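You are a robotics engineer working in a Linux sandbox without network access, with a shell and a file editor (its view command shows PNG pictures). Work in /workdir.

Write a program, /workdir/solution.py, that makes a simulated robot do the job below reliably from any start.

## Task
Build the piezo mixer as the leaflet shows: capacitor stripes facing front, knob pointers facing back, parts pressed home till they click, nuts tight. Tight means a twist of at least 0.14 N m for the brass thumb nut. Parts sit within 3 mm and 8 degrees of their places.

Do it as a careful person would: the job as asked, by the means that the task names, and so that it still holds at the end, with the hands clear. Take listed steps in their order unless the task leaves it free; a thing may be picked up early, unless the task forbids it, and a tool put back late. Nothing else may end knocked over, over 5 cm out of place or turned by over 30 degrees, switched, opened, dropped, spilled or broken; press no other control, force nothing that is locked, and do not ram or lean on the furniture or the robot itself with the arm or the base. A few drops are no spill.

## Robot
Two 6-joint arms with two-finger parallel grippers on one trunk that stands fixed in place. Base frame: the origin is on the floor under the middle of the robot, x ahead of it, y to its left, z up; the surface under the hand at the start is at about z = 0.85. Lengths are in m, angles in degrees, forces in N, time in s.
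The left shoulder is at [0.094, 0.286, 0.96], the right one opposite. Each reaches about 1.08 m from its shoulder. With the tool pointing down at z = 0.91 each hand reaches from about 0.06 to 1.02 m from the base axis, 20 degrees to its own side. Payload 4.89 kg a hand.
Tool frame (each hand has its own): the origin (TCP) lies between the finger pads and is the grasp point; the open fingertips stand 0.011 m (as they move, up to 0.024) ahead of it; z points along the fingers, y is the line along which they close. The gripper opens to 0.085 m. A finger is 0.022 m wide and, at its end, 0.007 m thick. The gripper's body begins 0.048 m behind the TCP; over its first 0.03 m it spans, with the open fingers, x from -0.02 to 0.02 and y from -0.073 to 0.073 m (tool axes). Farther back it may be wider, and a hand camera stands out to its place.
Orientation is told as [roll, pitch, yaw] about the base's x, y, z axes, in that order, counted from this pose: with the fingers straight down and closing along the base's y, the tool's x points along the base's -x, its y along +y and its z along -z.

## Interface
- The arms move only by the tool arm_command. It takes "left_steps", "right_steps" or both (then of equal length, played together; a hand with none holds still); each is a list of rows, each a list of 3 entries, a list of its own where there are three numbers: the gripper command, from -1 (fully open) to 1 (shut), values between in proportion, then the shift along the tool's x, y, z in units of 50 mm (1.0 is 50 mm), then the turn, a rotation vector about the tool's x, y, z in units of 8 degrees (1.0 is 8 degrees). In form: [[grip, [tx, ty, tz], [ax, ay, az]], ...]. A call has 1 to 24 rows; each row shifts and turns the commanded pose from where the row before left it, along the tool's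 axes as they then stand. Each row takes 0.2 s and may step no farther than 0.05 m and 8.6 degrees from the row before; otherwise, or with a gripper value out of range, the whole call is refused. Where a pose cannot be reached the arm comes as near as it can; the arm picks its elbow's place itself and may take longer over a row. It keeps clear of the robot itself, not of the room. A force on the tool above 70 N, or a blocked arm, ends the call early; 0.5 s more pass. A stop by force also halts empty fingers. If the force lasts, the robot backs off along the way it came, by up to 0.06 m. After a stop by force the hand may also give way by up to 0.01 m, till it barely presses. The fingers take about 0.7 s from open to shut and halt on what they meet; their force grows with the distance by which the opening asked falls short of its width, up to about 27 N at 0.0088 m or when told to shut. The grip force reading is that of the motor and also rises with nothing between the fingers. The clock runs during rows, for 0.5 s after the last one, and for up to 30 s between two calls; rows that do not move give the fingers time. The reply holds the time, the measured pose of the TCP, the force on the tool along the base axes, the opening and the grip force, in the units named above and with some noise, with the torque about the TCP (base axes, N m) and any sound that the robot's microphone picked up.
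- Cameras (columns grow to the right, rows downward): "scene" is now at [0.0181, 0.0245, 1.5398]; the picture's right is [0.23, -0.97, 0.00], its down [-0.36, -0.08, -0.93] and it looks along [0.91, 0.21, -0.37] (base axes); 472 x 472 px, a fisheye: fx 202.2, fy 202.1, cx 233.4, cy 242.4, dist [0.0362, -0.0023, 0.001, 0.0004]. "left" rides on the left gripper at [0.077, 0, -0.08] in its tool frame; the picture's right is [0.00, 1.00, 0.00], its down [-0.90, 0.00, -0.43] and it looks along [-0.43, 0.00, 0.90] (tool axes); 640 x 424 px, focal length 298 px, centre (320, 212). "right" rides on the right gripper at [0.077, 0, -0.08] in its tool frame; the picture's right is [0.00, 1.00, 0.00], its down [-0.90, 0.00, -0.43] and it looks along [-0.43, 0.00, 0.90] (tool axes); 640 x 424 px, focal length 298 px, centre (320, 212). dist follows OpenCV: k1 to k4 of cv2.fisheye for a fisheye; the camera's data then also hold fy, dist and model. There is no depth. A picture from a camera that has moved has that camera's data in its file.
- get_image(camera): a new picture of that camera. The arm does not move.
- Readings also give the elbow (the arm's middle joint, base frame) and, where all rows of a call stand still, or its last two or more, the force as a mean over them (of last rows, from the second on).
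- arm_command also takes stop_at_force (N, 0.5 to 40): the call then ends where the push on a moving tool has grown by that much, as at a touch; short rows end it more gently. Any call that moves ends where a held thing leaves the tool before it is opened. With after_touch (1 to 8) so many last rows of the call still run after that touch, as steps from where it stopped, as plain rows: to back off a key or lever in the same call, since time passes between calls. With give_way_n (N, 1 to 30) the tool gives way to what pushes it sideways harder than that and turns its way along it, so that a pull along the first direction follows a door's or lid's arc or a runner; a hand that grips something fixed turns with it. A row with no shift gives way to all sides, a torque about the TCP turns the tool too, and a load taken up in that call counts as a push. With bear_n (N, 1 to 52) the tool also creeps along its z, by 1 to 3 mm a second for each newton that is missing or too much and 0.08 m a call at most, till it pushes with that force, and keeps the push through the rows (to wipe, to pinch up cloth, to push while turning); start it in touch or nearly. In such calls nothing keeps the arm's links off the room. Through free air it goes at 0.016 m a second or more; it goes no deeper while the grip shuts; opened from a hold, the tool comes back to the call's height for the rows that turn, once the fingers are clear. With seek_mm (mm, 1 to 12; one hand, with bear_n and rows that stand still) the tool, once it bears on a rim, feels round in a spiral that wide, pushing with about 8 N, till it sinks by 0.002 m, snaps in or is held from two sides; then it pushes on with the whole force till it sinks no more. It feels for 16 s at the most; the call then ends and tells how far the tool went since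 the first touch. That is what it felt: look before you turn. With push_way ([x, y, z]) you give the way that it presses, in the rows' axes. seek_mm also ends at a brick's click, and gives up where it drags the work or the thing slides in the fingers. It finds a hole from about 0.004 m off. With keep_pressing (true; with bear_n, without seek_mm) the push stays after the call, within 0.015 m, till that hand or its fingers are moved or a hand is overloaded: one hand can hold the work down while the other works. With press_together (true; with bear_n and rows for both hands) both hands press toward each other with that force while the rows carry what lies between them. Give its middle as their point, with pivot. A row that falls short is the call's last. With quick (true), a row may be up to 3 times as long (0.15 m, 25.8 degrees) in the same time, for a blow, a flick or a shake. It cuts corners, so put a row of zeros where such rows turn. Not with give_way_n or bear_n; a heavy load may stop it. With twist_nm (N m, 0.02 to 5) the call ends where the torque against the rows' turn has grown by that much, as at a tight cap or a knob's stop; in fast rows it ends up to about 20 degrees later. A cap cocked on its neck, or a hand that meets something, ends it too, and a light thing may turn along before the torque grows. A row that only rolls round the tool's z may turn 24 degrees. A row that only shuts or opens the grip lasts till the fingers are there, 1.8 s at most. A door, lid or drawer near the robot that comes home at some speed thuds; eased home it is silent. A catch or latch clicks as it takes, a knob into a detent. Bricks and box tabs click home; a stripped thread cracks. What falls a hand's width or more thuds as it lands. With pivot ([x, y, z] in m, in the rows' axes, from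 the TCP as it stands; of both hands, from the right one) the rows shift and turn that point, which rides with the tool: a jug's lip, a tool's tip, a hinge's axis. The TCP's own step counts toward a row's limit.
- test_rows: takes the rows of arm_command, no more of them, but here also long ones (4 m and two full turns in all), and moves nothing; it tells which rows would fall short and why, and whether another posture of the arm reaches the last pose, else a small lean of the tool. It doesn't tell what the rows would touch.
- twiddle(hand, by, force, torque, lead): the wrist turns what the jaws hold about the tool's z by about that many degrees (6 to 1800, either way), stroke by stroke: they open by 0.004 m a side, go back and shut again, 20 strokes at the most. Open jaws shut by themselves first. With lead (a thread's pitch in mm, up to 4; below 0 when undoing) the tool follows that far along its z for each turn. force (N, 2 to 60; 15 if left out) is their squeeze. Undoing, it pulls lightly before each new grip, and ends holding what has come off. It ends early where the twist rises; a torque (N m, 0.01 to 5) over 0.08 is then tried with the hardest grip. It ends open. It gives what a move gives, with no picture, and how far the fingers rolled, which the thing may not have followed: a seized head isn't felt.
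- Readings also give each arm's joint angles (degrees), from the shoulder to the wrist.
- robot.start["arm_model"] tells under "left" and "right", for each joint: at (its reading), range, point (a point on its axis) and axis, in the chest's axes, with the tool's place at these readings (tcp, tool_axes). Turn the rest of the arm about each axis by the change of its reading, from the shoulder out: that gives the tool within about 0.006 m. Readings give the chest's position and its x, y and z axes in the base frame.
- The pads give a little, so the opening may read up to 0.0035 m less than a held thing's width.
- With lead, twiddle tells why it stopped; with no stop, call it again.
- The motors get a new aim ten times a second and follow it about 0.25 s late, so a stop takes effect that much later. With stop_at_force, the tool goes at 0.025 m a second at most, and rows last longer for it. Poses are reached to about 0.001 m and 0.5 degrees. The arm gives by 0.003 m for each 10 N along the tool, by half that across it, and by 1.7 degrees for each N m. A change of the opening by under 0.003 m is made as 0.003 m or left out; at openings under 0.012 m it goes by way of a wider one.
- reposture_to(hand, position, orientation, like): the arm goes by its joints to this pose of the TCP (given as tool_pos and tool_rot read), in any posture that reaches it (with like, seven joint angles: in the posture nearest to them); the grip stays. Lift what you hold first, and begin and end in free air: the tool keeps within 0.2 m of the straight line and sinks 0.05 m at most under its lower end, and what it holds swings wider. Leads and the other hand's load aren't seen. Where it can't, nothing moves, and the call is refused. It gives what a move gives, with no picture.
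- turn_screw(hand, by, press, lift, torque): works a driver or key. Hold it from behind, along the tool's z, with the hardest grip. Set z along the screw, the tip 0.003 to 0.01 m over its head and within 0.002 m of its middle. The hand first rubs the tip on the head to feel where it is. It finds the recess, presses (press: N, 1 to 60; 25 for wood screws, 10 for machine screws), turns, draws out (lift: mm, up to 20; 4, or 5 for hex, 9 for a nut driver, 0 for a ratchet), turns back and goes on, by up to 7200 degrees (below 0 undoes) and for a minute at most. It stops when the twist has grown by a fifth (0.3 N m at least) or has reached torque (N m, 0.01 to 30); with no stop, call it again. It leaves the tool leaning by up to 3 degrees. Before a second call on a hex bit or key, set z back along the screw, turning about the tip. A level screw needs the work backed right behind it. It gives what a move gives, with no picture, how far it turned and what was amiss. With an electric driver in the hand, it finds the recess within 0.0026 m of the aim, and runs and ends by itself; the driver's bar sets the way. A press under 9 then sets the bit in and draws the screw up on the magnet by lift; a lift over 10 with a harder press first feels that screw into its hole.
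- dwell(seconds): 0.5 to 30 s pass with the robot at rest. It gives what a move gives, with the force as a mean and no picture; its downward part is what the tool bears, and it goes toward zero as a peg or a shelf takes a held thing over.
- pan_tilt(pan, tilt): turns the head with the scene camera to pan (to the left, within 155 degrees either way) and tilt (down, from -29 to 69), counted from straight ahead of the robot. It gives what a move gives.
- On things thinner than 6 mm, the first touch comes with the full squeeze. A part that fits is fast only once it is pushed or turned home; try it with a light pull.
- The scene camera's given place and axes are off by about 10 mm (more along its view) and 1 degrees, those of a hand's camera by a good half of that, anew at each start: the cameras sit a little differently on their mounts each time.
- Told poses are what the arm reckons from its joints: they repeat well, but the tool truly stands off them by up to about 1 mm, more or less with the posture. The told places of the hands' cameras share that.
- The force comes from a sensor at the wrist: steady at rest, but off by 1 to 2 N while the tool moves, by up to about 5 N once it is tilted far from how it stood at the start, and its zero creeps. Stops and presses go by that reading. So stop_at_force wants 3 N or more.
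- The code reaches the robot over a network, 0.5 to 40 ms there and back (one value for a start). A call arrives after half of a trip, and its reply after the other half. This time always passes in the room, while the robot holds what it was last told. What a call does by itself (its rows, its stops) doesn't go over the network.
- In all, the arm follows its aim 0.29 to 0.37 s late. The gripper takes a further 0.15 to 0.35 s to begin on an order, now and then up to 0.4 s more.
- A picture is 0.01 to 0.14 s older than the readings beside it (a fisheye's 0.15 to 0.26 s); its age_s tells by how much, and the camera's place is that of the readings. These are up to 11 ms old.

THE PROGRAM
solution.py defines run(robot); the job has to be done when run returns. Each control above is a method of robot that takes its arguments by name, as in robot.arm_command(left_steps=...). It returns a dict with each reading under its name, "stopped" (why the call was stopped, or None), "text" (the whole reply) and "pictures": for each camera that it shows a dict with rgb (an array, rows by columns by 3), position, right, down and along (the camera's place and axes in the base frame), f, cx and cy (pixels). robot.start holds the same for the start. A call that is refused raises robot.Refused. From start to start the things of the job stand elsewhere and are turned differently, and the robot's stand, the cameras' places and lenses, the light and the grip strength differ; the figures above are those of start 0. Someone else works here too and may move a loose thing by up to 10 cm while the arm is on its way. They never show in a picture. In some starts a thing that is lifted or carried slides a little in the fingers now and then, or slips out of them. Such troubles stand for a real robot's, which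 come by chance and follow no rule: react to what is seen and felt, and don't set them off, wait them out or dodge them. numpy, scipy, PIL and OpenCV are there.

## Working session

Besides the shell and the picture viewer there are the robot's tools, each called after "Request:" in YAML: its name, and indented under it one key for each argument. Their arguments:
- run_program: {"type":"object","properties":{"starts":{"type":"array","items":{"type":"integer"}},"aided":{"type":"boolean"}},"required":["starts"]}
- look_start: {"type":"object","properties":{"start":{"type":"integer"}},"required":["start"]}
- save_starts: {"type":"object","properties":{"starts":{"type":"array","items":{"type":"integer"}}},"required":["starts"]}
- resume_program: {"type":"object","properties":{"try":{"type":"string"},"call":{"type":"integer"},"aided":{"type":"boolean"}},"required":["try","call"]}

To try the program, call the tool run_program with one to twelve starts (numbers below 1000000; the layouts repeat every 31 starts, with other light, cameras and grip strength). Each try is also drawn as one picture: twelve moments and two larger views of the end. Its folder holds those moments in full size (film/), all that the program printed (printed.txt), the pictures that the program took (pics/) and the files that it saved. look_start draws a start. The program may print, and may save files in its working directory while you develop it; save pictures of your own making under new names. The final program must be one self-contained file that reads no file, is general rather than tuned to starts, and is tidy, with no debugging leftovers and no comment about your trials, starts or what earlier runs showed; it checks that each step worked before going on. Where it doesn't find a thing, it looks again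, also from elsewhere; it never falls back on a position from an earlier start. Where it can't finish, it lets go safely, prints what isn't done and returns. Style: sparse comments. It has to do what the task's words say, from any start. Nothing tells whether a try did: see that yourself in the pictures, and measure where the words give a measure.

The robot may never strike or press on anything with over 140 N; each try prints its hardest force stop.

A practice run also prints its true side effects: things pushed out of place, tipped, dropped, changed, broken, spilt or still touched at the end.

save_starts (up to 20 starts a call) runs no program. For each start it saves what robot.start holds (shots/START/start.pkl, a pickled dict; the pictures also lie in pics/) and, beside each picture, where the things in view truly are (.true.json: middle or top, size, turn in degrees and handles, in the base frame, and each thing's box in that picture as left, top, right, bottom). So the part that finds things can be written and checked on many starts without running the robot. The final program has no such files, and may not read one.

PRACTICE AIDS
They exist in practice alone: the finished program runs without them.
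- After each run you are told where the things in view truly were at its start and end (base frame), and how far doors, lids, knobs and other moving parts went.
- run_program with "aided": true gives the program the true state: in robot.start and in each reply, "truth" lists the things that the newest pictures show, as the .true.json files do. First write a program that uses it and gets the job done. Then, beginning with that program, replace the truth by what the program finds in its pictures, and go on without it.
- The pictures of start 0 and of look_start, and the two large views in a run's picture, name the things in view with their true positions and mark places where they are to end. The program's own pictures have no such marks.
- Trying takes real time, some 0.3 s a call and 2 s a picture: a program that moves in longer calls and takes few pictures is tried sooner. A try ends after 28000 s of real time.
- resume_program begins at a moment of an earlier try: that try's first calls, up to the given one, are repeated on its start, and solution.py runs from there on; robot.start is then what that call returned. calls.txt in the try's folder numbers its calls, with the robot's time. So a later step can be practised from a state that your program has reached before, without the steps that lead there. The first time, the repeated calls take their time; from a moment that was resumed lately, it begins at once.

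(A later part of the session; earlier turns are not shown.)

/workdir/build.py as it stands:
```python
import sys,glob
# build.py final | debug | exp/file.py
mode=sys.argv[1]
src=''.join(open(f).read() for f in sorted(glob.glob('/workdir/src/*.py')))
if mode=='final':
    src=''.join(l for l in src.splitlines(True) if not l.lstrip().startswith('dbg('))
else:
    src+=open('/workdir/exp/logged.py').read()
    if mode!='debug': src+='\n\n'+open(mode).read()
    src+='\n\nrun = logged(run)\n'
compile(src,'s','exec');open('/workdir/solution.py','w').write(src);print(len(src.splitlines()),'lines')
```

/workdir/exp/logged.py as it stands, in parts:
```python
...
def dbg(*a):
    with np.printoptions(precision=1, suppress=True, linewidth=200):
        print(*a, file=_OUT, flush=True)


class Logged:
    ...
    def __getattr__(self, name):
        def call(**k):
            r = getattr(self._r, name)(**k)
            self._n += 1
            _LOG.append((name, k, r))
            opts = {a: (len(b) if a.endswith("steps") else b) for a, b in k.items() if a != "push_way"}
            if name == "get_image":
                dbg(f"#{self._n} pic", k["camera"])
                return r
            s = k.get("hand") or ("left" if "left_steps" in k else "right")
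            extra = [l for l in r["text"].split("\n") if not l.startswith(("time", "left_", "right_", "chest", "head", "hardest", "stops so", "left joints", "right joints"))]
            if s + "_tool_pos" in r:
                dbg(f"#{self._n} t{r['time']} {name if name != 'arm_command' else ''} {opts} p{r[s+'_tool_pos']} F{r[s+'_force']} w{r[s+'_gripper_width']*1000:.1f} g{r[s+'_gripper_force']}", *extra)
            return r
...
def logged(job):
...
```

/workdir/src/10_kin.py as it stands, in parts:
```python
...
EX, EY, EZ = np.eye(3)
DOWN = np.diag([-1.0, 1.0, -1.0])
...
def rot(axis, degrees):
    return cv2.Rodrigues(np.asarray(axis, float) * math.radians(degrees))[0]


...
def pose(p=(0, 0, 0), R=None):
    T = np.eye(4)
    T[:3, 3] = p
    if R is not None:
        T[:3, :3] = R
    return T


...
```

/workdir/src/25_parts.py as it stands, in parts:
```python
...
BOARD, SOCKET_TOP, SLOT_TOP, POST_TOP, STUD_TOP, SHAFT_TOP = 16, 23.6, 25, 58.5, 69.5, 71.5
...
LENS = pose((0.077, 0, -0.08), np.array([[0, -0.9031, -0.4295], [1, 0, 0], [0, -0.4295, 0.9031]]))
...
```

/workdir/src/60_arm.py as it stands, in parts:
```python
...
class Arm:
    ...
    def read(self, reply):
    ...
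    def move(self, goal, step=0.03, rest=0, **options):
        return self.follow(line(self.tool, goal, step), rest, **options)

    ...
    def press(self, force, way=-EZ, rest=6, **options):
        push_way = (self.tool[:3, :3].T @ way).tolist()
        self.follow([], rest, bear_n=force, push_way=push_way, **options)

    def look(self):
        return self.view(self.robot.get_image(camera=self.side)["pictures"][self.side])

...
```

Request:
run_program:
  starts: [0]
  aided: true

```text
start 0: the program ran to its end; ended at 955 s after 416 calls; force stops 0; side effects: none; picture: runs/006_start0/film.png
truly, at the start (base frame, m): mixer chassis middle [0.643, 0.18, 0.887], turned -3.0 degrees; mixer panel middle [0.899, 0.227, 0.872], turned -90.0 degrees; block battery middle [0.571, 0.449, 0.859], turned -119.0 degrees; purple capacitor middle [0.719, 0.518, 0.873], turned -90.0 degrees; purple capacitor middle [0.647, 0.375, 0.861], turned 18.0 degrees; orange output module middle [0.528, 0.385, 0.862], turned -73.0 degrees; red channel card middle [0.55, 0.538, 0.856], turned -160.0 degrees; yellow channel card middle [0.582, 0.313, 0.856], turned -106.0 degrees; green channel card middle [0.739, 0.335, 0.856], turned 3.0 degrees; blue channel card middle [0.868, 0.509, 0.856], turned 119.0 degrees; brass thumb nut middle [0.63, 0.041, 0.855], turned 75.0 degrees; brass thumb nut middle [0.62, -0.042, 0.855], turned -121.0 degrees; brass thumb nut middle [0.692, 0.069, 0.855], turned -129.0 degrees; brass thumb nut middle [0.68, -0.054, 0.855], turned -77.0 degrees; red level knob middle [0.75, 0.059, 0.858], turned 28.0 degrees; yellow level knob middle [0.793, -0.032, 0.858], turned 167.0 degrees
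truly, at the end (base frame, m): mixer chassis middle [0.644, 0.18, 0.887], turned -3.0 degrees; mixer panel middle [0.644, 0.18, 0.92], turned -3.0 degrees; brass thumb nut middle [0.523, 0.125, 0.917], turned -141.0 degrees; brass thumb nut middle [0.62, -0.042, 0.855], turned -121.0 degrees; brass thumb nut middle [0.757, 0.112, 0.917], turned 145.0 degrees; brass thumb nut middle [0.68, -0.054, 0.855], turned -77.0 degrees; red level knob middle [0.561, 0.139, 0.921], turned -5.0 degrees; yellow level knob middle [0.597, 0.137, 0.921], turned 2.0 degrees; green level knob middle [0.805, 0.023, 0.858], turned -68.0 degrees; blue level knob middle [0.721, -0.06, 0.858], turned -20.0 degrees; large black knob middle [0.919, 0.002, 0.858], turned -126.0 degrees; panel rest middle [0.899, 0.227, 0.856], turned -90.0 degrees; sponge middle [0.7, -0.38, 0.866]; pink parts rack middle [0.755, 0.47, 0.857], turned -90.0 degrees
real 1795 cpu 14 from 17:37:01
```

```bash
cd /workdir; grep -n "=====" runs/006_start0/out.txt; sed -n '1,125p' runs/006_start0/out.txt | sed "s/'left_steps'/L/; s/'right_steps'/R/; s/'stop_at_force'/sf/" | cut -c1-330
```

```text
2:===== battery
56:===== cap0
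114:===== module
156:===== yellow
247:===== green
313:===== red
378:===== blue
444:===== panel
482:===== nut0
528:===== nut1
566:===== kred
622:===== kyellow
#1 t5.2  {R: 16} p[0.3502, -0.4494, 1.2494] F[0.2, 0.0, -0.2] w85.2 g0.1
===== battery
cost 1.9592481339242822 grasp [ -0.    0.   32.5   0.  180.    0. ] seat [-62.  52.  16.   0.   0.   0.]
#2 t9.1  {L: 15} p[0.5725, 0.4497, 0.9327] F[0.0, 0.1, 0.3] w36.4 g0.0
travel err (np.float64(0.00039694890469675533), np.float64(0.2533037769375211))
#3 pic left
table fit [ 0.4  0.8 -0.1] [-0.  -0.   0.1] 0.59
#4 t11.4  {L: 2, sf: 8} p[0.5724, 0.4509, 0.8942] F[0.0, 0.6, 0.5] w36.4 g0.1
#5 t12.9  {L: 4, sf: 6} p[0.5724, 0.4511, 0.8826] F[0.3, 0.4, 0.2] w36.4 g0.1
#6 t14.2  {L: 1} p[0.5724, 0.4511, 0.8827] F[0.6, 0.4, 0.7] w26.4 g26.3
#7 t15.3  {L: 2} p[0.5723, 0.451, 0.9125] F[0.9, 0.6, -0.2] w26.4 g26.7
#8 t19.0  {L: 15} p[0.5839, 0.2347, 0.9377] F[0.4, 0.8, 0.5] w26.4 g26.4
travel err (np.float64(0.0008904447054558992), np.float64(0.29534127198040466))
#9 pic left
hand fit [-1.7 -0.1  1.4] [-0.1  2.6 -0.2] 0.79
chassis fit [ 0.9  0.2  0.6  0.1 -0.1 -0.3] 0.7
#10 t20.1  {L: 1} p[0.5828, 0.2358, 0.9129] F[0.4, 1.0, 0.2] w26.4 g27.0
#11 pic left
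hand fit [-0.3 -0.1  0.8] [-0.1  1.  -0.2] 0.84
chassis fit [ 1.2  0.2  0.2  0.1 -0.3 -0.3] 0.67
#12 t21.2  {L: 1} p[0.5824, 0.2377, 0.9105] F[0.2, 0.2, -0.2] w26.4 g26.4
#13 t22.8  {L: 8, sf: 4} p[0.582, 0.2383, 0.9091] F[0.3, 0.3, 1.1] w26.4 g27.2 stopped in row 5 (left hand): the force on the tool changed by as much as was asked; the commanded pose now lies on the row's line, as far along as the tool got
  PROBE 0 2.5 0 -> [0.2 2.7 8.4]
#14 t23.7  {L: 1} p[0.582, 0.2383, 0.9104] F[0.4, 0.6, 0.0] w26.4 g27.0
#15 t24.6  {L: 1} p[0.5814, 0.2363, 0.9103] F[0.0, 1.0, 0.0] w26.4 g27.0
#16 t26.4  {L: 8, sf: 4} p[0.5825, 0.2363, 0.9079] F[0.4, 0.2, 0.9] w26.4 g26.7 stopped in row 6 (left hand): the force on the tool changed by as much as was asked; the commanded pose now lies on the row's line, as far along as the tool got
  PROBE 0 1.2 0 -> [0.7 0.7 7.2]
#17 t27.3  {L: 1} p[0.5821, 0.2374, 0.9109] F[0.3, 0.6, -0.2] w26.4 g26.3
#18 t28.1  {L: 1} p[0.5827, 0.2356, 0.9104] F[-3.6, 1.9, 0.7] w26.4 g26.1
#19 t29.4  {L: 8, sf: 4} p[0.5828, 0.2347, 0.9092] F[0.1, 0.6, -0.3] w26.4 g26.0 stopped in row 3 (left hand): the force on the tool changed by as much as was asked; the commanded pose now lies on the row's line, as far along as the tool got
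  PROBE 2 0 0 -> [ 1.  -0.9  8.5]
#20 t30.2  {L: 1} p[0.5831, 0.2351, 0.9112] F[-2.4, 1.0, -1.7] w26.4 g27.3
#21 t31.1  {L: 1} p[0.5822, 0.2345, 0.9111] F[-3.3, -0.7, -0.1] w26.4 g26.9
#22 t32.2  {L: 9, sf: 4} p[0.582, 0.2352, 0.9104] F[-0.8, 1.2, -0.4] w26.4 g27.1 stopped in row 3 (left hand): the force on the tool changed by as much as was asked; the commanded pose now lies on the row's line, as far along as the tool got
  PROBE 0 0 5 -> [ 0.4 -0.2  9.8]
#23 t33.1  {L: 1} p[0.5819, 0.2349, 0.9103] F[-3.0, 0.1, 0.1] w26.4 g26.8
#24 t34.0  {L: 1} p[0.5823, 0.2362, 0.9114] F[0.2, 0.9, 0.0] w26.4 g26.6
#25 t34.9  {L: 1} p[0.5815, 0.2356, 0.9091] F[0.4, 0.1, -0.5] w26.4 g27.4
#26 t36.4  {L: 4, 'bear_n': 3} p[0.5806, 0.2357, 0.9078] F[-3.3, 0.9, 3.0] w26.4 g26.6
  PRESS 3 [-1.3 -0.2  7.1]
#27 t37.8  {L: 4, 'bear_n': 6} p[0.5807, 0.2357, 0.9064] F[-3.8, 0.3, 4.5] w26.4 g26.7
  PRESS 6 [-1.2 -0.2  5.7]
#28 t39.3  {L: 4, 'bear_n': 10} p[0.5806, 0.2358, 0.9057] F[-5.4, 0.4, 9.2] w26.4 g27.2
  PRESS 10 [-1.2 -0.1  5. ]
#29 t40.8  {L: 4, 'bear_n': 15} p[0.5806, 0.2358, 0.904] F[-6.8, 3.3, 12.8] w26.4 g26.6
  PRESS 15 [-1.2 -0.   3.4]
#30 t42.3  {L: 4, 'bear_n': 20} p[0.5815, 0.2357, 0.9002] F[-5.5, 1.0, 15.0] w26.4 g26.7 heard: snap
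  PRESS 20 [-0.4 -0.1 -0.5]
#31 t43.8  {L: 4, 'bear_n': 26} p[0.5818, 0.2355, 0.8977] F[-4.5, 1.7, 22.4] w26.4 g27.2
  PRESS 26 [ 0.1 -0.3 -2.9]
#32 pic left
#33 t45.9  {L: 1} p[0.5818, 0.2355, 0.8977] F[-0.2, 0.6, 0.4] w33.1 g0.0
#34 t48.5  {L: 2, sf: 8} p[0.5819, 0.2355, 0.9334] F[0.3, 0.0, -0.2] w33.1 g0.0
#35 pic left
after [-2.3 -0.1  1.1  0.7  1.7 -0.1] 0.83
===== cap0
cost 0.894090519747656 grasp [   4.     1.4   29.3   28.7 -162.7    3.8] seat [ 8.  52.  23.6  0.   0.   0. ]
#36 t51.3  {L: 9} p[0.7214, 0.5143, 0.9423] F[-0.6, 0.2, -0.5] w30.4 g0.1
travel err (np.float64(0.00036795059465845326), np.float64(0.35747398238831296))
#37 pic left
table fit [ 0.5 -0.4  0.1] [ 0.  -0.   1.9] 0.79
#38 t53.5  {L: 2, sf: 8} p[0.7219, 0.5141, 0.9047] F[-0.5, 0.3, 0.1] w30.4 g0.1
#39 t55.2  {L: 5, sf: 6} p[0.7217, 0.514, 0.8926] F[-0.1, 0.9, 0.0] w30.4 g0.0
#40 t56.5  {L: 1} p[0.7217, 0.514, 0.8927] F[-0.2, 1.3, 0.0] w22.1 g27.1
#41 t57.6  {L: 2} p[0.7219, 0.5141, 0.9224] F[-0.5, 1.2, -0.6] w22.1 g26.4
#42 t60.8  {L: 12} p[0.659, 0.2325, 0.9321] F[0.2, -0.5, 0.5] w22.1 g27.1
travel err (np.float64(0.0003725731419369567), np.float64(0.1236198274677083))
#43 pic left
hand fit [-0.4 -0.7 -0. ] [-0.2  0.8  4. ] 0.6
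chassis fit [ 0.3  0.2 -0.2  0.1  0.1 -0.3] 0.7
#44 t62.0  {L: 1} p[0.6595, 0.2337, 0.9148] F[-0.3, -0.3, 0.2] w22.1 g26.9
#45 pic left
hand fit [-0.3 -0.3 -0.1] [-0.3 -0.3  4.8] 0.64
chassis fit [ 0.7  0.7 -0.   0.2  0.1 -0.3] 0.68
#46 t63.1  {L: 1} p[0.6617, 0.2333, 0.9136] F[0.1, -0.5, 0.4] w22.1 g26.4
#47 t64.9  {L: 8, sf: 4} p[0.6626, 0.2334, 0.9112] F[0.4, -0.1, 1.4] w22.1 g27.0 stopped in row 6 (left hand): the force on the tool changed by as much as was asked; the commanded pose now lies on the row's line, as far along as the tool got
  PROBE 3.5 0 0 -> [3.4 0.2 7.9]
#48 t65.8  {L: 1} p[0.6628, 0.2336, 0.9132] F[-0.1, -0.1, 0.1] w22.1 g26.7
#49 t66.7  {L: 1} p[0.6617, 0.2333, 0.9134] F[-0.4, 0.1, 0.6] w22.1 g27.2
#50 t68.4  {L: 8, sf: 4} p[0.6617, 0.2336, 0.9112] F[0.2, -0.1, 1.2] w22.1 g26.9 stopped in row 6 (left hand): the force on the tool changed by as much as was asked; the commanded pose now lies on the row's line, as far along as the tool got
  PROBE 2.5 0 0 -> [2.6 0.1 7.9]
#51 t69.3  {L: 1} p[0.6617, 0.2323, 0.9133] F[-0.1, -0.4, 0.6] w22.1 g26.3
#52 t70.2  {L: 1} p[0.6604, 0.2341, 0.913] F[0.2, -0.6, 0.7] w22.1 g27.3
#53 t71.9  {L: 8, sf: 4} p[0.6597, 0.2342, 0.9118] F[-1.6, 0.2, 4.4] w22.1 g27.4 stopped in row 6 (left hand): the force on the tool changed by as much as was asked; the commanded pose now lies on the row's line, as far along as the tool got
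  PROBE 1.5 0 0 -> [0.3 0.8 8.5]
#54 t72.8  {L: 1} p[0.6607, 0.2344, 0.9128] F[0.2, 0.1, 0.1] w22.1 g27.2
#55 t74.4  {L: 4} p[0.6582, 0.2343, 0.9132] F[0.4, 0.3, 0.2] w22.1 g27.0
#56 t76.1  {L: 8, sf: 4} p[0.6583, 0.2343, 0.911] F[0.7, -0.3, 0.4] w22.1 g27.0 stopped in row 6 (left hand): the force on the tool changed by as much as was asked; the commanded pose now lies on the row's line, as far along as the tool got
  PROBE 0 0 25 -> [-0.1 -0.4  7.7]
#57 t77.0  {L: 1} p[0.6584, 0.2343, 0.9131] F[0.5, -0.4, 0.7] w22.1 g26.8
#58 t78.1  {L: 2} p[0.6587, 0.2339, 0.9135] F[0.2, -0.2, 0.3] w22.1 g27.2
#59 t79.4  {L: 8, sf: 4} p[0.6583, 0.234, 0.912] F[-0.6, -0.5, 1.3] w22.1 g26.8 stopped in row 4 (left hand): the force on the tool changed by as much as was asked; the commanded pose now lies on the row's line, as far along as the tool got
  PROBE 0 0 12 -> [-0.6  0.   8.6]
#60 t80.3  {L: 1} p[0.6591, 0.2343, 0.9139] F[0.3, -0.3, 0.6] w22.1 g26.8
#61 t81.4  {L: 2} p[0.6594, 0.2339, 0.9127] F[0.0, -0.1, 0.6] w22.1 g26.7
#62 t82.3  {L: 1} p[0.6586, 0.2327, 0.9129] F[0.0, 0.0, 0.2] w22.1 g27.0
#63 t83.8  {L: 4, 'bear_n': 3} p[0.6587, 0.2326, 0.9118] F[0.8, 0.0, 5.3] w22.1 g26.9
  PRESS 3 [-0.5 -0.8  8.5]
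#64 t85.3  {L: 4, 'bear_n': 6} p[0.6589, 0.2326, 0.9117] F[-0.7, -0.4, 5.7] w22.1 g26.8
  PRESS 6 [-0.3 -0.7  8.4]
#65 t86.7  {L: 4, 'bear_n': 10} p[0.659, 0.2325, 0.9107] F[-1.4, -0.2, 8.1] w22.1 g27.1
  PRESS 10 [-0.2 -0.8  7.4]
#66 t88.2  {L: 4, 'bear_n': 15} p[0.6592, 0.2326, 0.9098] F[-2.6, -0.1, 15.1] w22.1 g26.3
  PRESS 15 [-0.1 -0.7  6.5]
#67 t89.7  {L: 4, 'bear_n': 20} p[0.6594, 0.2326, 0.9042] F[-2.2, 0.9, 11.3] w22.1 g26.5 heard: snap
  PRESS 20 [ 0.2 -0.8  0.9]
#68 t91.2  {L: 4, 'bear_n': 26} p[0.6595, 0.2331, 0.9017] F[-2.3, 1.6, 22.8] w21.6 g26.8
  PRESS 26 [ 0.4 -0.3 -1.7]
#69 pic left
#70 t92.9  {L: 1} p[0.6595, 0.2331, 0.9013] F[0.0, -0.3, 1.0] w28.3 g0.1
#71 t95.4  {L: 2, sf: 8} p[0.6589, 0.233, 0.937] F[-0.1, -0.1, 0.2] w28.3 g0.1
#72 pic left
after [-0.2  0.4 -0.9  1.   0.8 -1. ] 0.73
===== module
cost 0.5598345122516062 grasp [  0.    0.   26.4 180.    0.   -0. ] seat [82.  12.  23.6  0.   0.  90. ]
#73 t98.8  {L: 12} p[0.5279, 0.3852, 0.9329] F[0.3, 0.8, 0.5] w37.6 g0.0
travel err (np.float64(0.0006513144647476712), np.float64(0.23447038535690248))
#74 pic left
table fit [ 0.6  0.2 -0.1] [ 0.   0.  -0.4] 0.85
#75 t101.0  {L: 2, sf: 8} p[0.5285, 0.3851, 0.8958] F[0.5, 0.7, -0.2] w37.6 g0.0
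#76 t102.7  {L: 5, sf: 6} p[0.5294, 0.3854, 0.8825] F[0.1, 0.4, 0.7] w37.6 g0.1
#77 t104.0  {L: 1} p[0.5294, 0.3854, 0.8827] F[0.1, 0.5, 0.8] w28.1 g26.5
#78 t105.1  {L: 2} p[0.5295, 0.3854, 0.9129] F[0.9, 0.6, -1.2] w28.1 g26.6
#79 t110.6  {L: 24} p[0.6359, 0.3027, 0.9565] F[0.1, 0.3, -0.5] w28.1 g27.3
#80 t115.7  {L: 22} p[0.7275, 0.1893, 0.9278] F[0.5, 1.1, -0.2] w28.1 g27.0
```

View /workdir/runs/006_start0/film.png

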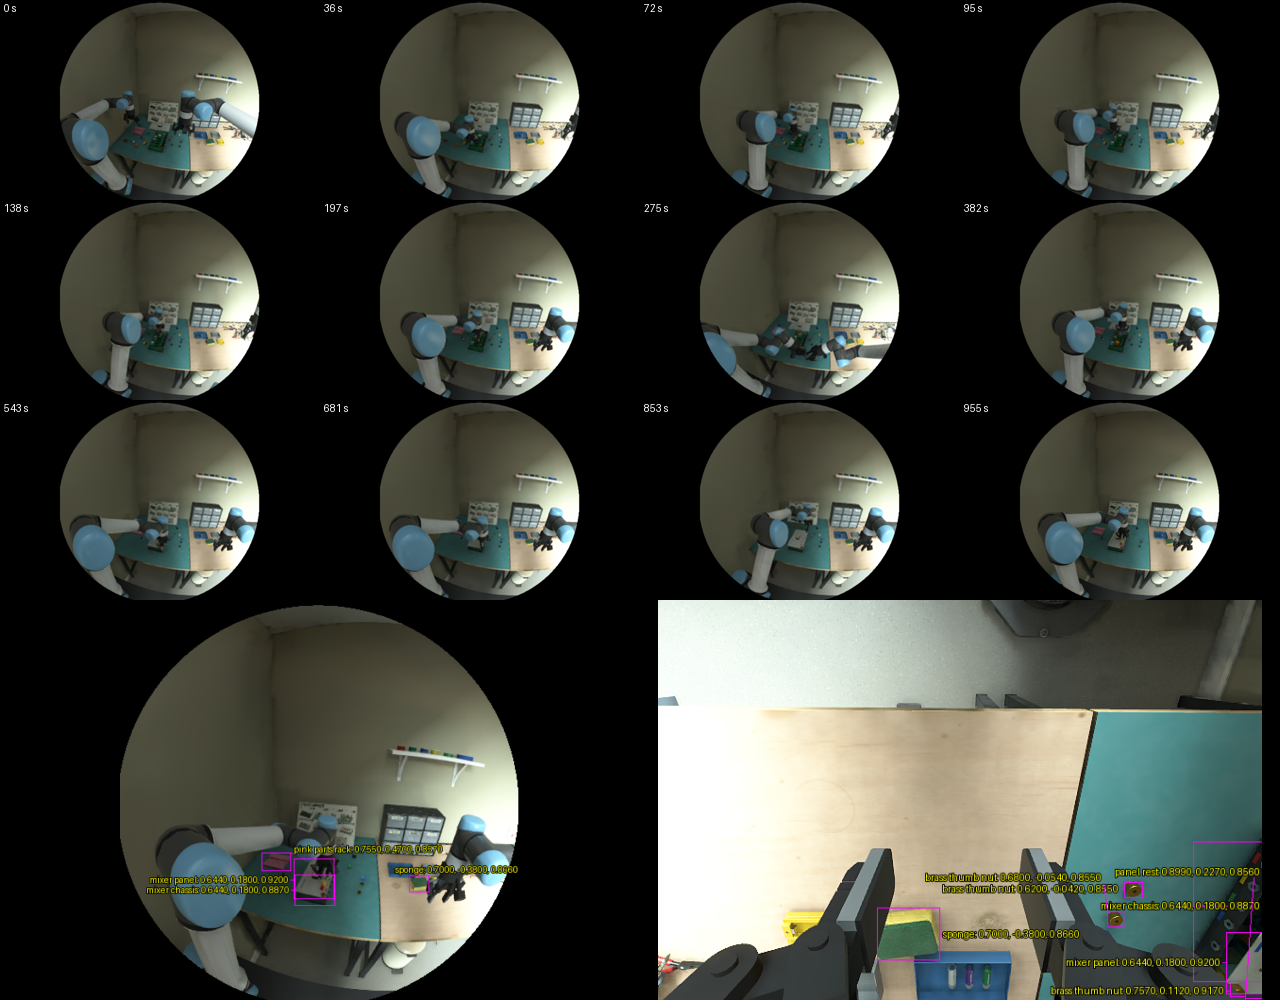

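```bash
cd /workdir; cat > show.sh <<'E'
#!/bin/bash
# show.sh run from to [grep]
sed -n "$2,$3p" runs/$1*/out.txt | sed -E "s/'left_steps'/L/; s/'right_steps'/R/; s/'stop_at_force'/sf/; s/stopped in row ([0-9]+) \((left|right) hand\): the force on the tool changed by as much as was asked; the commanded pose now lies on the row's line, as far along as the tool got/STOP@\1/; s/np.float64//g" | grep -E "${4:-.}" | cut -c1-${W:-420}
E
chmod +x show.sh; ./show.sh 006 126 443 "====|PROBE|PRESS|SEEK|fit|after|heard|seek|down|TROU"
```

```text
hand fit [-0.1  0.3  2.3] [ 0.   2.8 -0.1] 0.73
chassis fit [-0.  -0.1 -0.3  0.1  0.2 -0.4] 0.69
hand fit [-0.4  0.1  0.6] [-0.1 -0.   0. ] 0.72
chassis fit [-0.3 -0.2 -0.1  0.1  0.3 -0.4] 0.66
  PROBE 3 0 0 -> [ 2.9 -0.   7.4]
  PROBE 2 0 0 -> [ 2.4 -0.1  7.4]
  PROBE 0 0 10 -> [0.1 0.1 7.3]
#96 t136.3  {L: 6, 'bear_n': 22, 'seek_mm': 4} p[0.7267, 0.189, 0.9025] F[0.2, 1.3, 1.4] w28.1 g26.9 the left tool went since the first touch: [-0.0012, -0.0015, -0.0065] heard: snap stopped in row 6 (left hand): it sank and bears again, or is held from two sides; the commanded pose is now the measured one
  SEEK [-0.1 -0.4  0.8]
after [-0.1 -0.3  0.6 -0.   1.6  0.1] 0.86
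===== yellow
table fit [ 0.1  1.  -0. ] [0.  0.  0.2] 0.56
down [420.2  49.8 856. ]
table fit [-1.6 -1.4 -0.1] [-0.   0.   0.2] 0.51
air fit [ 1.   0.3 -0.9] [ 0.  -0.1 -0.8] 0.57
hand fit [-0.4 -1.4  0.5] [-0.2 -0.5 -0.3] 0.55
chassis fit [ 1.2  1.4 -0.1  0.3  0.2 -0.2] 0.62
hand fit [-0.2  0.2 -0.2] [ 0.2  0.1 -0.1] 0.58
chassis fit [ 0.4  1.2  0.3  0.2 -0.3 -0.3] 0.66
  PROBE 3 0 0 -> [ 2.3 -0.4  7.4]
  PROBE 2 0 0 -> [1.9 0.4 7.4]
  PROBE 0 3 0 -> [-0.4  2.5  7.5]
  PROBE 0 0 8 -> [ 0.2 -0.2  7.3]
  PRESS 3 [ 0.  -0.4  7. ]
  PRESS 6 [-0.2 -0.3  5.8]
  PRESS 10 [-0.2 -0.3  5.5]
  PRESS 15 [-0.2 -0.3  5.4]
  PRESS 20 [-0.  -0.5  5.4]
#156 t224.9  {L: 4, 'bear_n': 26} p[0.6001, 0.1837, 0.9117] F[-4.9, 2.7, 23.5] w12.0 g26.7 heard: snap
  PRESS 26 [-0.1 -0.6 -0. ]
after [-0.2  0.4  1.4  0.3 -0.1 -0.2] 0.62
===== green
table fit [-0.3 -0.1  0. ] [-0. -0. -0.] 0.55
down [420.4  49.8 856. ]
table fit [-1.5 -0.9  0. ] [-0.  -0.  -0.6] 0.45
air fit [0.6 2.  0.5] [-0.9  0.   0.1] 0.53
hand fit [-0.5 -1.   0.2] [-0.2 -0.8 -0.1] 0.5
chassis fit [ 0.5  1.3 -0.4  0.1  0.2 -0.3] 0.67
hand fit [-0.3  0.1 -0.1] [-0.2 -0.4  0.2] 0.51
chassis fit [ 0.3  1.2  0.2  0.1  0.3 -0.3] 0.64
#200 t296.6  {L: 6, 'bear_n': 22, 'seek_mm': 4} p[0.6352, 0.1823, 0.914] F[-1.6, 0.1, 0.2] w12.0 g27.0 the left tool went since the first touch: [-0.0014, -0.0006, -0.0055] heard: snap stopped in row 6 (left hand): it sank and bears again, or is held from two sides; the commanded pose is now the measured one
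  SEEK [-0.  -0.7  2.8]
after [ 0.3  1.1  2.7  2.4  1.3 -0.1] 0.59
===== red
table fit [ 0.6 -0.4 -0.2] [-0.1  0.1  0.3] 0.57
down [420.4  50.2 855.6]
table fit [-1.3 -1.4 -0.1] [-0.   0.   0.4] 0.53
air fit [0.7 1.  0.1] [-0.8  0.5 -0.6] 0.59
hand fit [-0.1 -0.7  1.1] [-0.1  2.2 -0.1] 0.54
chassis fit [ 0.9  1.4  0.1  0.3 -0.2 -0.3] 0.66
hand fit [-0.8  0.   0.6] [-0.1 -0.1  0. ] 0.55
chassis fit [ 0.9  1.3  0.3  0.4 -0.3 -0.3] 0.67
  PRESS [-0.2 -0.5  5.8]
after [ 0.   0.2  0.7  0.  -1.3 -1. ] 0.41
===== blue
table fit [-0.7  0.6 -0.1] [ 0.   0.  -0.3] 0.56
down [420.4  49.9 855.9]
table fit [-1.5 -1.2 -0.1] [-0.   0.  -0.1] 0.51
air fit [ 0.8  0.9 -0.6] [-0.9  0.2  0.1] 0.57
hand fit [ 0.2 -1.7  1.1] [-0.3  1.5 -0.3] 0.52
chassis fit [ 0.7  1.3 -0.1  0.1  0.3 -0.2] 0.63
hand fit [ 0.4  0.2 -1. ] [-0.3 -0.7  0.2] 0.57
chassis fit [ 0.4  1.2 -0.1  0.1  0.3 -0.2] 0.63
#287 t437.1  {L: 8, 'bear_n': 22} p[0.6721, 0.179, 0.9137] F[-4.4, 3.7, 20.9] w12.0 g26.8 heard: snap
  PRESS [-0.2  0.5  2.6]
after [ 0.   0.4  2.4 -0.1  0.2  0.5] 0.58
```

```bash
cd /workdir; W=700 ./show.sh 006 444 700 "====|PROBE|PRESS|SEEK|fit|after|heard|seek|down|TROU|twiddle|TW"
```

```text
===== panel
table fit [ 2.   0.9 -1.8] [ 0.2 -0.1 -0.1] 0.84
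hand fit [1.  0.  0.1] [ 0.1 -0.2 -0.1] 0.72
chassis fit [0. 0. 0. 0. 0. 0.] 0.0
hand fit [ 0.1 -0.1 -0.1] [ 0. -0.  0.] 0.72
chassis fit [0. 0. 0. 0. 0. 0.] 0.0
  PROBE 2.5 0 0 -> [1.5 0.5 9.4]
  PROBE 1.5 0 0 -> [1.1 0.6 2.4]
  PRESS [0.3 0.2 3.9]
  PRESS [ 0.5 -0.  -0.1]
after [ 0.1  0.4  0.5  0.2  0.  -0.3] 0.79
===== nut0
table fit [ 0.6  1.  -0. ] [ 0.  -0.  -0.2] 0.84
hand fit [ 0.4 -1.1  0.8] [-0.   0.6  0. ] 0.79
chassis fit [ 0.6  1.6  0.7  0.4 -0.  -0.2] 0.62
panel fit [ 0.1 -0.7 58.2 -0.3  0.2 -0.1] 0.81
hand fit [-0.2 -0.2  0.4] [-0. -0.  0.] 0.81
chassis fit [ 0.9  1.7  0.2  0.4  0.  -0.1] 0.56
panel fit [-0.  -1.2 59.1 -0.3  0.  -0.2] 0.77
  PROBE 2 0 0 -> [ 2.2 -0.   9.3]
  PROBE 0 0 0 -> [-0.5 -0.4  5.9]
  PRESS [-0.8  0.2  8.1]
#335 t542.8 twiddle {'hand': 'left', 'by': 720, 'lead': 0.8, 'torque': 0.2} p[0.5233, 0.1249, 0.942] F[-0.5, 1.3, 0.1] w31.2 g0.0 fingers rolled: 720.0 strokes: 5
  TW [-2.7  0.6  4.6]
#336 t594.6 twiddle {'hand': 'left', 'by': 720, 'lead': 0.8, 'torque': 0.2} p[0.5232, 0.1247, 0.9411] F[0.4, 1.4, 0.6] w31.2 g0.1 fingers rolled: 720.0 strokes: 5
  TW [-2.6  0.3  3.7]
#337 t645.1 twiddle {'hand': 'left', 'by': 720, 'lead': 0.8, 'torque': 0.2} p[0.5228, 0.1243, 0.94] F[0.1, 0.8, 0.0] w31.2 g0.0 fingers rolled: 720.0 strokes: 5
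  TW [-2.8 -0.1  2.6]
#338 t681.5 twiddle {'hand': 'left', 'by': 720, 'lead': 0.8, 'torque': 0.2} p[0.5229, 0.1243, 0.9395] F[-0.6, 1.6, 0.7] w31.2 g0.0 fingers rolled: 179.0 strokes: 4 stopped: the twist at the wrist rose to the torque asked for
  TW [-3.  -0.7  2.1]
after [-1.1 -1.   0.8  0.1  0.2 -0.1] 0.88
===== nut1
table fit [ 0.8  0.4 -0.1] [ 0. -0.  0.] 0.72
hand fit [-0.2  0.7  0.9] [0.  0.9 0. ] 0.87
chassis fit [ 0.4 -0.1  0.2 -0.  -0.  -0.4] 0.78
panel fit [ 0.1 -0.4 56.9 -0.1  0.   0.2] 0.72
hand fit [-0.3 -0.2  0.4] [-0.  -0.1  0. ] 0.87
chassis fit [ 0.1  0.2  0.5 -0.  -0.  -0.4] 0.75
panel fit [ 0.1 -0.4 57.  -0.2  0.1  0.2] 0.71
  PRESS [-0. -0.  8.]
#356 t750.1 twiddle {'hand': 'left', 'by': 720, 'lead': 1.5, 'torque': 0.2} p[0.7569, 0.1128, 0.9453] F[-0.7, 1.7, 0.9] w31.2 g0.1 fingers rolled: 720.0 strokes: 5
  TW [-0.2  0.6  6.9]
#357 t801.6 twiddle {'hand': 'left', 'by': 720, 'lead': 1.5, 'torque': 0.2} p[0.757, 0.1126, 0.9442] F[-0.6, 0.9, 0.2] w31.2 g0.0 fingers rolled: 720.0 strokes: 5
  TW [-0.3  0.3  5.8]
#358 t852.6 twiddle {'hand': 'left', 'by': 720, 'lead': 1.5, 'torque': 0.2} p[0.7573, 0.1131, 0.9425] F[-0.8, 1.3, 0.6] w31.2 g0.1 fingers rolled: 720.0 strokes: 5
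  TW [-0.3  0.8  4. ]
#359 t876.1 twiddle {'hand': 'left', 'by': 720, 'lead': 1.5, 'torque': 0.2} p[0.7573, 0.1129, 0.9424] F[-1.3, 0.9, 0.4] w31.2 g0.0 fingers rolled: 79.0 strokes: 3 stopped: the twist at the wrist rose to the torque asked for
  TW [-1.4  1.   4. ]
after [ 0.4  0.7  0.3 -0.5  0.8  0.1] 0.88
===== kred
table fit [ 0.5  1.3 -0. ] [-0.   0.  -0.4] 0.72
hand fit [-0.2  0.7  0.9] [0.1 1.8 0.3] 0.73
chassis fit [-0.3  0.  -0.5 -0.1 -0.  -0.1] 0.66
panel fit [ 0.8  0.  58.4  0.   0.1  0.1] 0.72
hand fit [-0.5  0.1  0.9] [-0.   1.2  0.1] 0.77
chassis fit [-0.3  0.2  0.2 -0.   0.  -0.2] 0.66
panel fit [ 0.6 -0.2 57.7 -0.1  0.   0.2] 0.67
  PROBE 3 0 0 -> [ 3.  -0.1 10.7]
  PROBE 2 0 0 -> [1.8 0.6 9.8]
  PROBE 1 0 0 -> [0.3 0.2 2. ]
  PROBE 0 0 20 -> [0.2 0.5 8.3]
  PRESS 3 [0.5 0.1 8.9]
  PRESS 6 [ 0.5 -0.1  4.7]
  PRESS 10 [ 0.7 -0.2  0.3]
#391 t917.2  {L: 4, 'bear_n': 15} p[0.5623, 0.1411, 0.9398] F[-5.3, 3.1, 12.7] w19.2 g27.0 heard: snap
  PRESS 15 [ 0.6  0.3 -0.7]
  PRESS 20 [ 0.6  0.1 -1. ]
  PRESS 26 [ 0.5 -0.  -4.5]
after [-0.1 -0.1 -0.5  1.6  0.3 -0.2] 0.83
===== kyellow
table fit [ 1.5 -0.  -0. ] [-0.  -0.  -0.5] 0.79
hand fit [-2.2 -0.2  0. ] [-0.  -2.1  1.6] 0.69
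chassis fit [ 1.1  1.2 -0.8  0.  -0.1 -0.2] 0.65
panel fit [ 0.2 -0.3 59.5  0.2  0.1  0.2] 0.83
hand fit [-0.1  0.3  1.1] [ 0.   4.8 -0.3] 0.77
chassis fit [ 0.8  1.1 -1.2 -0.  -0.  -0.3] 0.66
panel fit [ 0.3 -0.2 59.   0.1  0.1  0.2] 0.8
#412 t950.6  {L: 6, 'bear_n': 22, 'seek_mm': 4} p[0.5954, 0.1357, 0.9374] F[-0.7, 2.4, 2.0] w19.2 g27.1 the left tool went since the first touch: [-0.002, -0.0018, -0.014] heard: snap stopped in row 6 (left hand): it sank and bears again, or is held from two sides; the commanded pose is now the measured one
  SEEK [ 0.3  0.5 -1.7]
after [ 0.4  0.3 -0.3 -1.4  0.2  0.4] 0.79
```

```bash
cd /workdir
python - <<'E'
s=open('/workdir/exp/logged.py').read()
s=s.replace('''            r = getattr(self._r, name)(**k)
''','''            t0 = _tm.time()
            r = getattr(self._r, name)(**k)
            r["real"] = _tm.time() - t0
''').replace('''dbg(f"#{self._n} pic", k["camera"])''','''dbg(f"#{self._n} pic", k["camera"], f"r{r['real']:.1f}")''').replace('''t{r['time']} {name''','''t{r['time']} r{r['real']:.1f} {name''')
open('/workdir/exp/logged.py','w').write(s)
E
cat > exp/e5.py <<'E'
def run(robot):
    A,B=Arm(robot,'left'),Arm(robot,'right')
    R=rot(EY,-25)@DOWN
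    def cam(c): return pose(np.array(c)-R@LENS[:3,3],R)
    B.move(cam((.5,-.06,1.23)));B.look();B.move(cam((.8,-.06,1.23)));B.look();B.move(pose((.4,-.35,1.2),DOWN))
    A.move(cam((.5,.34,1.23)));A.look();A.move(cam((.82,.36,1.23)));A.look()
E
python build.py exp/e5.py
```

```text
819 lines
```

Request:
run_program:
  starts: [1,2,3,7,9,11]
  aided: true

```text
start 1: the program ran to its end; ended at 15 s after 9 calls; force stops 0; side effects: none; picture: runs/007_start1/film.png
truly, at the start (base frame, m): mixer chassis middle [0.545, 0.287, 0.887], turned 24.0 degrees; mixer panel middle [0.787, 0.331, 0.872], turned -91.0 degrees; block battery middle [0.864, 0.571, 0.859], turned 175.0 degrees; purple capacitor middle [0.619, 0.522, 0.873], turned -90.0 degrees; orange output module middle [0.548, 0.546, 0.862], turned 5.0 degrees; red channel card middle [0.587, 0.67, 0.856], turned -66.0 degrees; yellow channel card middle [0.764, 0.51, 0.856], turned -24.0 degrees; blue channel card middle [0.786, 0.667, 0.856], turned -40.0 degrees; brass thumb nut middle [0.58, 0.124, 0.855], turned -72.0 degrees; brass thumb nut middle [0.478, 0.111, 0.855], turned -77.0 degrees; brass thumb nut middle [0.654, 0.131, 0.855], turned -139.0 degrees; brass thumb nut middle [0.593, 0.076, 0.855], turned -68.0 degrees; red level knob middle [0.66, 0.077, 0.858], turned 23.0 degrees; yellow level knob middle [0.814, 0.122, 0.858], turned -141.0 degrees; green level knob middle [0.721, 0.151, 0.858], turned -85.0 degrees; blue level knob middle [0.708, 0.067, 0.858], turned -48.0 degrees
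truly, at the end (base frame, m): mixer chassis middle [0.545, 0.287, 0.887], turned 24.0 degrees; mixer panel middle [0.787, 0.331, 0.872], turned -91.0 degrees; brass thumb nut middle [0.58, 0.124, 0.855], turned -72.0 degrees; brass thumb nut middle [0.478, 0.111, 0.855], turned -77.0 degrees; brass thumb nut middle [0.654, 0.131, 0.855], turned -139.0 degrees; brass thumb nut middle [0.593, 0.076, 0.855], turned -68.0 degrees; red level knob middle [0.66, 0.077, 0.858], turned 23.0 degrees; yellow level knob middle [0.814, 0.122, 0.858], turned -141.0 degrees; green level knob middle [0.721, 0.151, 0.858], turned -85.0 degrees; blue level knob middle [0.708, 0.067, 0.858], turned -48.0 degrees; piezo mixer leaflet middle [0.989, 0.325, 0.983], turned -90.0 degrees; sponge middle [0.6, -0.28, 0.866]; battery tester middle [0.61, -0.42, 0.861], turned -90.0 degrees
truly, parts that move: top left small parts cabinet drawer slides from 0 (shut) to 125 (open) mm: 0 at the start, 0 to 0 on the way, 0 at the end
real 22 cpu 0 from 18:09:36

start 2: the program ran to its end; ended at 14 s after 9 calls; force stops 0; side effects: none; picture: runs/007_start2/film.png
truly, at the start (base frame, m): mixer chassis middle [0.691, 0.172, 0.887], turned -174.0 degrees; mixer panel middle [0.941, 0.188, 0.872], turned -87.0 degrees; purple capacitor middle [0.769, 0.468, 0.873], turned -90.0 degrees; purple capacitor middle [0.764, 0.303, 0.861], turned -67.0 degrees; orange output module middle [0.64, 0.392, 0.862], turned 20.0 degrees; red channel card middle [0.673, 0.528, 0.856], turned 84.0 degrees; yellow channel card middle [0.707, 0.343, 0.856], turned 8.0 degrees; green channel card middle [0.625, 0.325, 0.856], turned -143.0 degrees; blue channel card middle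 [0.951, 0.456, 0.856], turned 21.0 degrees; brass thumb nut middle [0.657, -0.014, 0.855], turned -58.0 degrees; brass thumb nut middle [0.716, -0.047, 0.855], turned -88.0 degrees; brass thumb nut middle [0.805, -0.084, 0.855], turned -76.0 degrees; red level knob middle [0.732, -0.093, 0.858], turned -47.0 degrees; yellow level knob middle [0.904, -0.064, 0.858], turned -124.0 degrees; green level knob middle [0.766, -0.03, 0.858], turned -107.0 degrees; blue level knob middle [0.821, -0.154, 0.858], turned 155.0 degrees
truly, at the end (base frame, m): mixer chassis middle [0.691, 0.172, 0.887], turned -174.0 degrees; mixer panel middle [0.941, 0.188, 0.872], turned -87.0 degrees; yellow channel card middle [0.707, 0.343, 0.856], turned 8.0 degrees; green channel card middle [0.625, 0.325, 0.856], turned -143.0 degrees; blue channel card middle [0.951, 0.456, 0.856], turned 21.0 degrees; brass thumb nut middle [0.761, 0.053, 0.855], turned -83.0 degrees; brass thumb nut middle [0.657, -0.014, 0.855], turned -58.0 degrees; brass thumb nut middle [0.716, -0.047, 0.855], turned -88.0 degrees; blue level knob middle [0.821, -0.154, 0.858], turned 155.0 degrees; large black knob middle [0.805, 0.03, 0.858], turned -112.0 degrees; pink parts rack middle [0.805, 0.42, 0.857], turned -90.0 degrees; piezo mixer leaflet middle [1.139, 0.175, 0.983], turned -90.0 degrees
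real 19 cpu 0 from 18:10:13

start 3: the program ran to its end; ended at 14 s after 9 calls; force stops 0; side effects: none; picture: runs/007_start3/film.png
truly, at the start (base frame, m): mixer chassis middle [0.727, 0.167, 0.887], turned -88.0 degrees; mixer panel middle [0.899, 0.232, 0.871], turned 90.0 degrees; block battery middle [0.862, 0.408, 0.859], turned 143.0 degrees; purple capacitor middle [0.718, 0.502, 0.873], turned -96.0 degrees; purple capacitor middle [0.615, 0.347, 0.861], turned -164.0 degrees; orange output module middle [0.759, 0.562, 0.862], turned 109.0 degrees; red channel card middle [0.939, 0.455, 0.856], turned -129.0 degrees; yellow channel card middle [0.602, 0.284, 0.856], turned -97.0 degrees; green channel card middle [0.749, 0.33, 0.856], turned -88.0 degrees; blue channel card middle [0.6, 0.131, 0.856], turned 128.0 degrees; brass thumb nut middle [0.602, 0.074, 0.855], turned -62.0 degrees; brass thumb nut middle [0.614, 0.004, 0.855], turned -6.0 degrees; brass thumb nut middle [0.72, -0.021, 0.855], turned 167.0 degrees; brass thumb nut middle [0.683, -0.064, 0.855], turned -84.0 degrees; red level knob middle [0.831, -0.083, 0.858], turned -67.0 degrees; yellow level knob middle [0.764, -0.086, 0.858], turned -24.0 degrees
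truly, at the end (base frame, m): mixer chassis middle [0.727, 0.167, 0.887], turned -88.0 degrees; mixer panel middle [0.899, 0.232, 0.871], turned 90.0 degrees; block battery middle [0.862, 0.408, 0.859], turned 143.0 degrees; red channel card middle [0.939, 0.455, 0.856], turned -129.0 degrees; yellow channel card middle [0.602, 0.284, 0.856], turned -97.0 degrees; blue channel card middle [0.6, 0.131, 0.856], turned 128.0 degrees; brass thumb nut middle [0.602, 0.074, 0.855], turned -62.0 degrees; brass thumb nut middle [0.614, 0.004, 0.855], turned -6.0 degrees; brass thumb nut middle [0.72, -0.021, 0.855], turned 167.0 degrees; piezo mixer leaflet middle [1.089, 0.175, 0.983], turned -90.0 degrees; panel rest middle [0.898, 0.175, 0.856], turned -90.0 degrees; pink parts rack middle [0.749, 0.45, 0.857], turned -96.0 degrees
real 19 cpu 0 from 18:09:36

start 7: the program ran to its end; ended at 14 s after 9 calls; force stops 0; side effects: none; picture: runs/007_start7/film.png
truly, at the start (base frame, m): mixer chassis middle [0.641, 0.165, 0.887], turned 69.0 degrees; mixer panel middle [0.893, 0.162, 0.872], turned -91.0 degrees; block battery middle [0.639, 0.431, 0.859], turned -23.0 degrees; purple capacitor middle [0.741, 0.459, 0.873], turned -94.0 degrees; purple capacitor middle [0.734, 0.363, 0.873], turned -95.0 degrees; orange output module middle [0.919, 0.35, 0.862], turned -11.0 degrees; red channel card middle [0.895, 0.518, 0.856], turned 7.0 degrees; yellow channel card middle [0.768, 0.455, 0.871], turned 173.0 degrees; green channel card middle [0.992, 0.434, 0.856], turned 67.0 degrees; blue channel card middle [0.772, 0.53, 0.856], turned -41.0 degrees; brass thumb nut middle [0.686, -0.022, 0.855], turned -92.0 degrees; brass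 thumb nut middle [0.6, -0.042, 0.855], turned -109.0 degrees; brass thumb nut middle [0.746, -0.013, 0.855], turned -98.0 degrees; brass thumb nut middle [0.649, -0.074, 0.855], turned -70.0 degrees; red level knob middle [0.732, -0.074, 0.858], turned 151.0 degrees; yellow level knob middle [0.778, -0.051, 0.858], turned -171.0 degrees
truly, at the end (base frame, m): mixer chassis middle [0.641, 0.165, 0.887], turned 69.0 degrees; mixer panel middle [0.893, 0.162, 0.872], turned -91.0 degrees; block battery middle [0.639, 0.431, 0.859], turned -23.0 degrees; orange output module middle [0.919, 0.35, 0.862], turned -11.0 degrees; red channel card middle [0.895, 0.518, 0.856], turned 7.0 degrees; green channel card middle [0.992, 0.434, 0.856], turned 67.0 degrees; brass thumb nut middle [0.686, -0.022, 0.855], turned -92.0 degrees; brass thumb nut middle [0.6, -0.042, 0.855], turned -109.0 degrees; brass thumb nut middle [0.649, -0.074, 0.855], turned -70.0 degrees; large black knob middle [0.937, -0.022, 0.858], turned 171.0 degrees; piezo mixer leaflet middle [1.089, 0.175, 0.983], turned -90.0 degrees; pink parts rack middle [0.774, 0.408, 0.857], turned -95.0 degrees
real 19 cpu 0 from 18:09:36

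start 9: the program ran to its end; ended at 14 s after 9 calls; force stops 0; side effects: none; picture: runs/007_start9/film.png
truly, at the start (base frame, m): mixer chassis middle [0.712, 0.166, 0.887], turned -91.0 degrees; mixer panel middle [0.898, 0.175, 0.872], turned -90.0 degrees; block battery middle [0.619, 0.431, 0.859], turned -127.0 degrees; purple capacitor middle [0.709, 0.451, 0.873], turned -87.0 degrees; purple capacitor middle [0.714, 0.355, 0.873], turned -87.0 degrees; orange output module middle [0.625, 0.37, 0.862], turned -82.0 degrees; red channel card middle [0.755, 0.545, 0.856], turned 8.0 degrees; yellow channel card middle [0.742, 0.437, 0.868], turned 3.0 degrees; green channel card middle [0.875, 0.457, 0.856], turned 88.0 degrees; blue channel card middle [0.872, 0.546, 0.856], turned -99.0 degrees; brass thumb nut middle [0.637, -0.004, 0.855], turned 20.0 degrees; brass thumb nut middle [0.571, -0.076, 0.855], turned -102.0 degrees; brass thumb nut middle [0.732, -0.009, 0.855], turned -81.0 degrees; brass thumb nut middle [0.596, 0.068, 0.855], turned -85.0 degrees; red level knob middle [0.693, -0.051, 0.858], turned -32.0 degrees; yellow level knob middle [0.875, -0.065, 0.858], turned -161.0 degrees
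truly, at the end (base frame, m): mixer chassis middle [0.712, 0.166, 0.887], turned -91.0 degrees; mixer panel middle [0.898, 0.175, 0.872], turned -90.0 degrees; block battery middle [0.619, 0.431, 0.859], turned -127.0 degrees; brass thumb nut middle [0.637, -0.004, 0.855], turned 20.0 degrees; brass thumb nut middle [0.571, -0.076, 0.855], turned -102.0 degrees; brass thumb nut middle [0.732, -0.009, 0.855], turned -81.0 degrees; brass thumb nut middle [0.596, 0.068, 0.855], turned -85.0 degrees; red level knob middle [0.693, -0.051, 0.858], turned -32.0 degrees; blue level knob middle [0.664, -0.136, 0.858], turned -49.0 degrees; large black knob middle [0.925, -0.056, 0.858], turned -155.0 degrees; piezo mixer leaflet middle [1.089, 0.175, 0.983], turned -90.0 degrees; pink parts rack middle [0.747, 0.405, 0.857], turned -87.0 degrees
real 19 cpu 0 from 18:10:13

start 11: the program ran to its end; ended at 14 s after 9 calls; force stops 0; side effects: none; picture: runs/007_start11/film.png
truly, at the start (base frame, m): mixer chassis middle [0.43, 0.169, 0.887], turned -17.0 degrees; mixer panel middle [0.737, 0.146, 0.872], turned -91.0 degrees; block battery middle [0.754, 0.359, 0.859], turned -154.0 degrees; purple capacitor middle [0.567, 0.489, 0.873], turned -82.0 degrees; purple capacitor middle [0.581, 0.394, 0.873], turned -82.0 degrees; orange output module middle [0.613, 0.437, 0.868], turned -175.0 degrees; red channel card middle [0.5, 0.42, 0.856], turned 96.0 degrees; yellow channel card middle [0.788, 0.432, 0.856], turned 150.0 degrees; green channel card middle [0.659, 0.301, 0.856], turned -102.0 degrees; blue channel card middle [0.743, 0.518, 0.856], turned -72.0 degrees; brass thumb nut middle [0.43, 0.003, 0.855], turned -72.0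 degrees; brass thumb nut middle [0.511, 0.003, 0.855], turned -80.0 degrees; brass thumb nut middle [0.532, -0.044, 0.855], turned -116.0 degrees; brass thumb nut middle [0.546, -0.093, 0.855], turned -112.0 degrees; red level knob middle [0.614, -0.019, 0.858], turned -54.0 degrees; yellow level knob middle [0.618, 0.024, 0.858], turned -163.0 degrees
truly, at the end (base frame, m): mixer chassis middle [0.43, 0.169, 0.887], turned -17.0 degrees; mixer panel middle [0.737, 0.146, 0.872], turned -91.0 degrees; orange output module middle [0.613, 0.437, 0.868], turned -175.0 degrees; red channel card middle [0.5, 0.42, 0.856], turned 96.0 degrees; green channel card middle [0.659, 0.301, 0.856], turned -102.0 degrees; brass thumb nut middle [0.43, 0.003, 0.855], turned -72.0 degrees; brass thumb nut middle [0.511, 0.003, 0.855], turned -80.0 degrees; brass thumb nut middle [0.532, -0.044, 0.855], turned -116.0 degrees; brass thumb nut middle [0.546, -0.093, 0.855], turned -112.0 degrees; red level knob middle [0.614, -0.019, 0.858], turned -54.0 degrees; yellow level knob middle [0.618, 0.024, 0.858], turned -163.0 degrees; green level knob middle [0.611, -0.075, 0.858], turned -83.0 degrees; blue level knob middle [0.694, -0.137, 0.858], turned -5.0 degrees; piezo mixer leaflet middle [0.929, 0.184, 0.983], turned -90.0 degrees; sponge middle [0.55, -0.43, 0.866]; white battery cell middle [0.665, -0.358, 0.859], turned 0.0 degrees
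real 20 cpu 0 from 18:09:36
```

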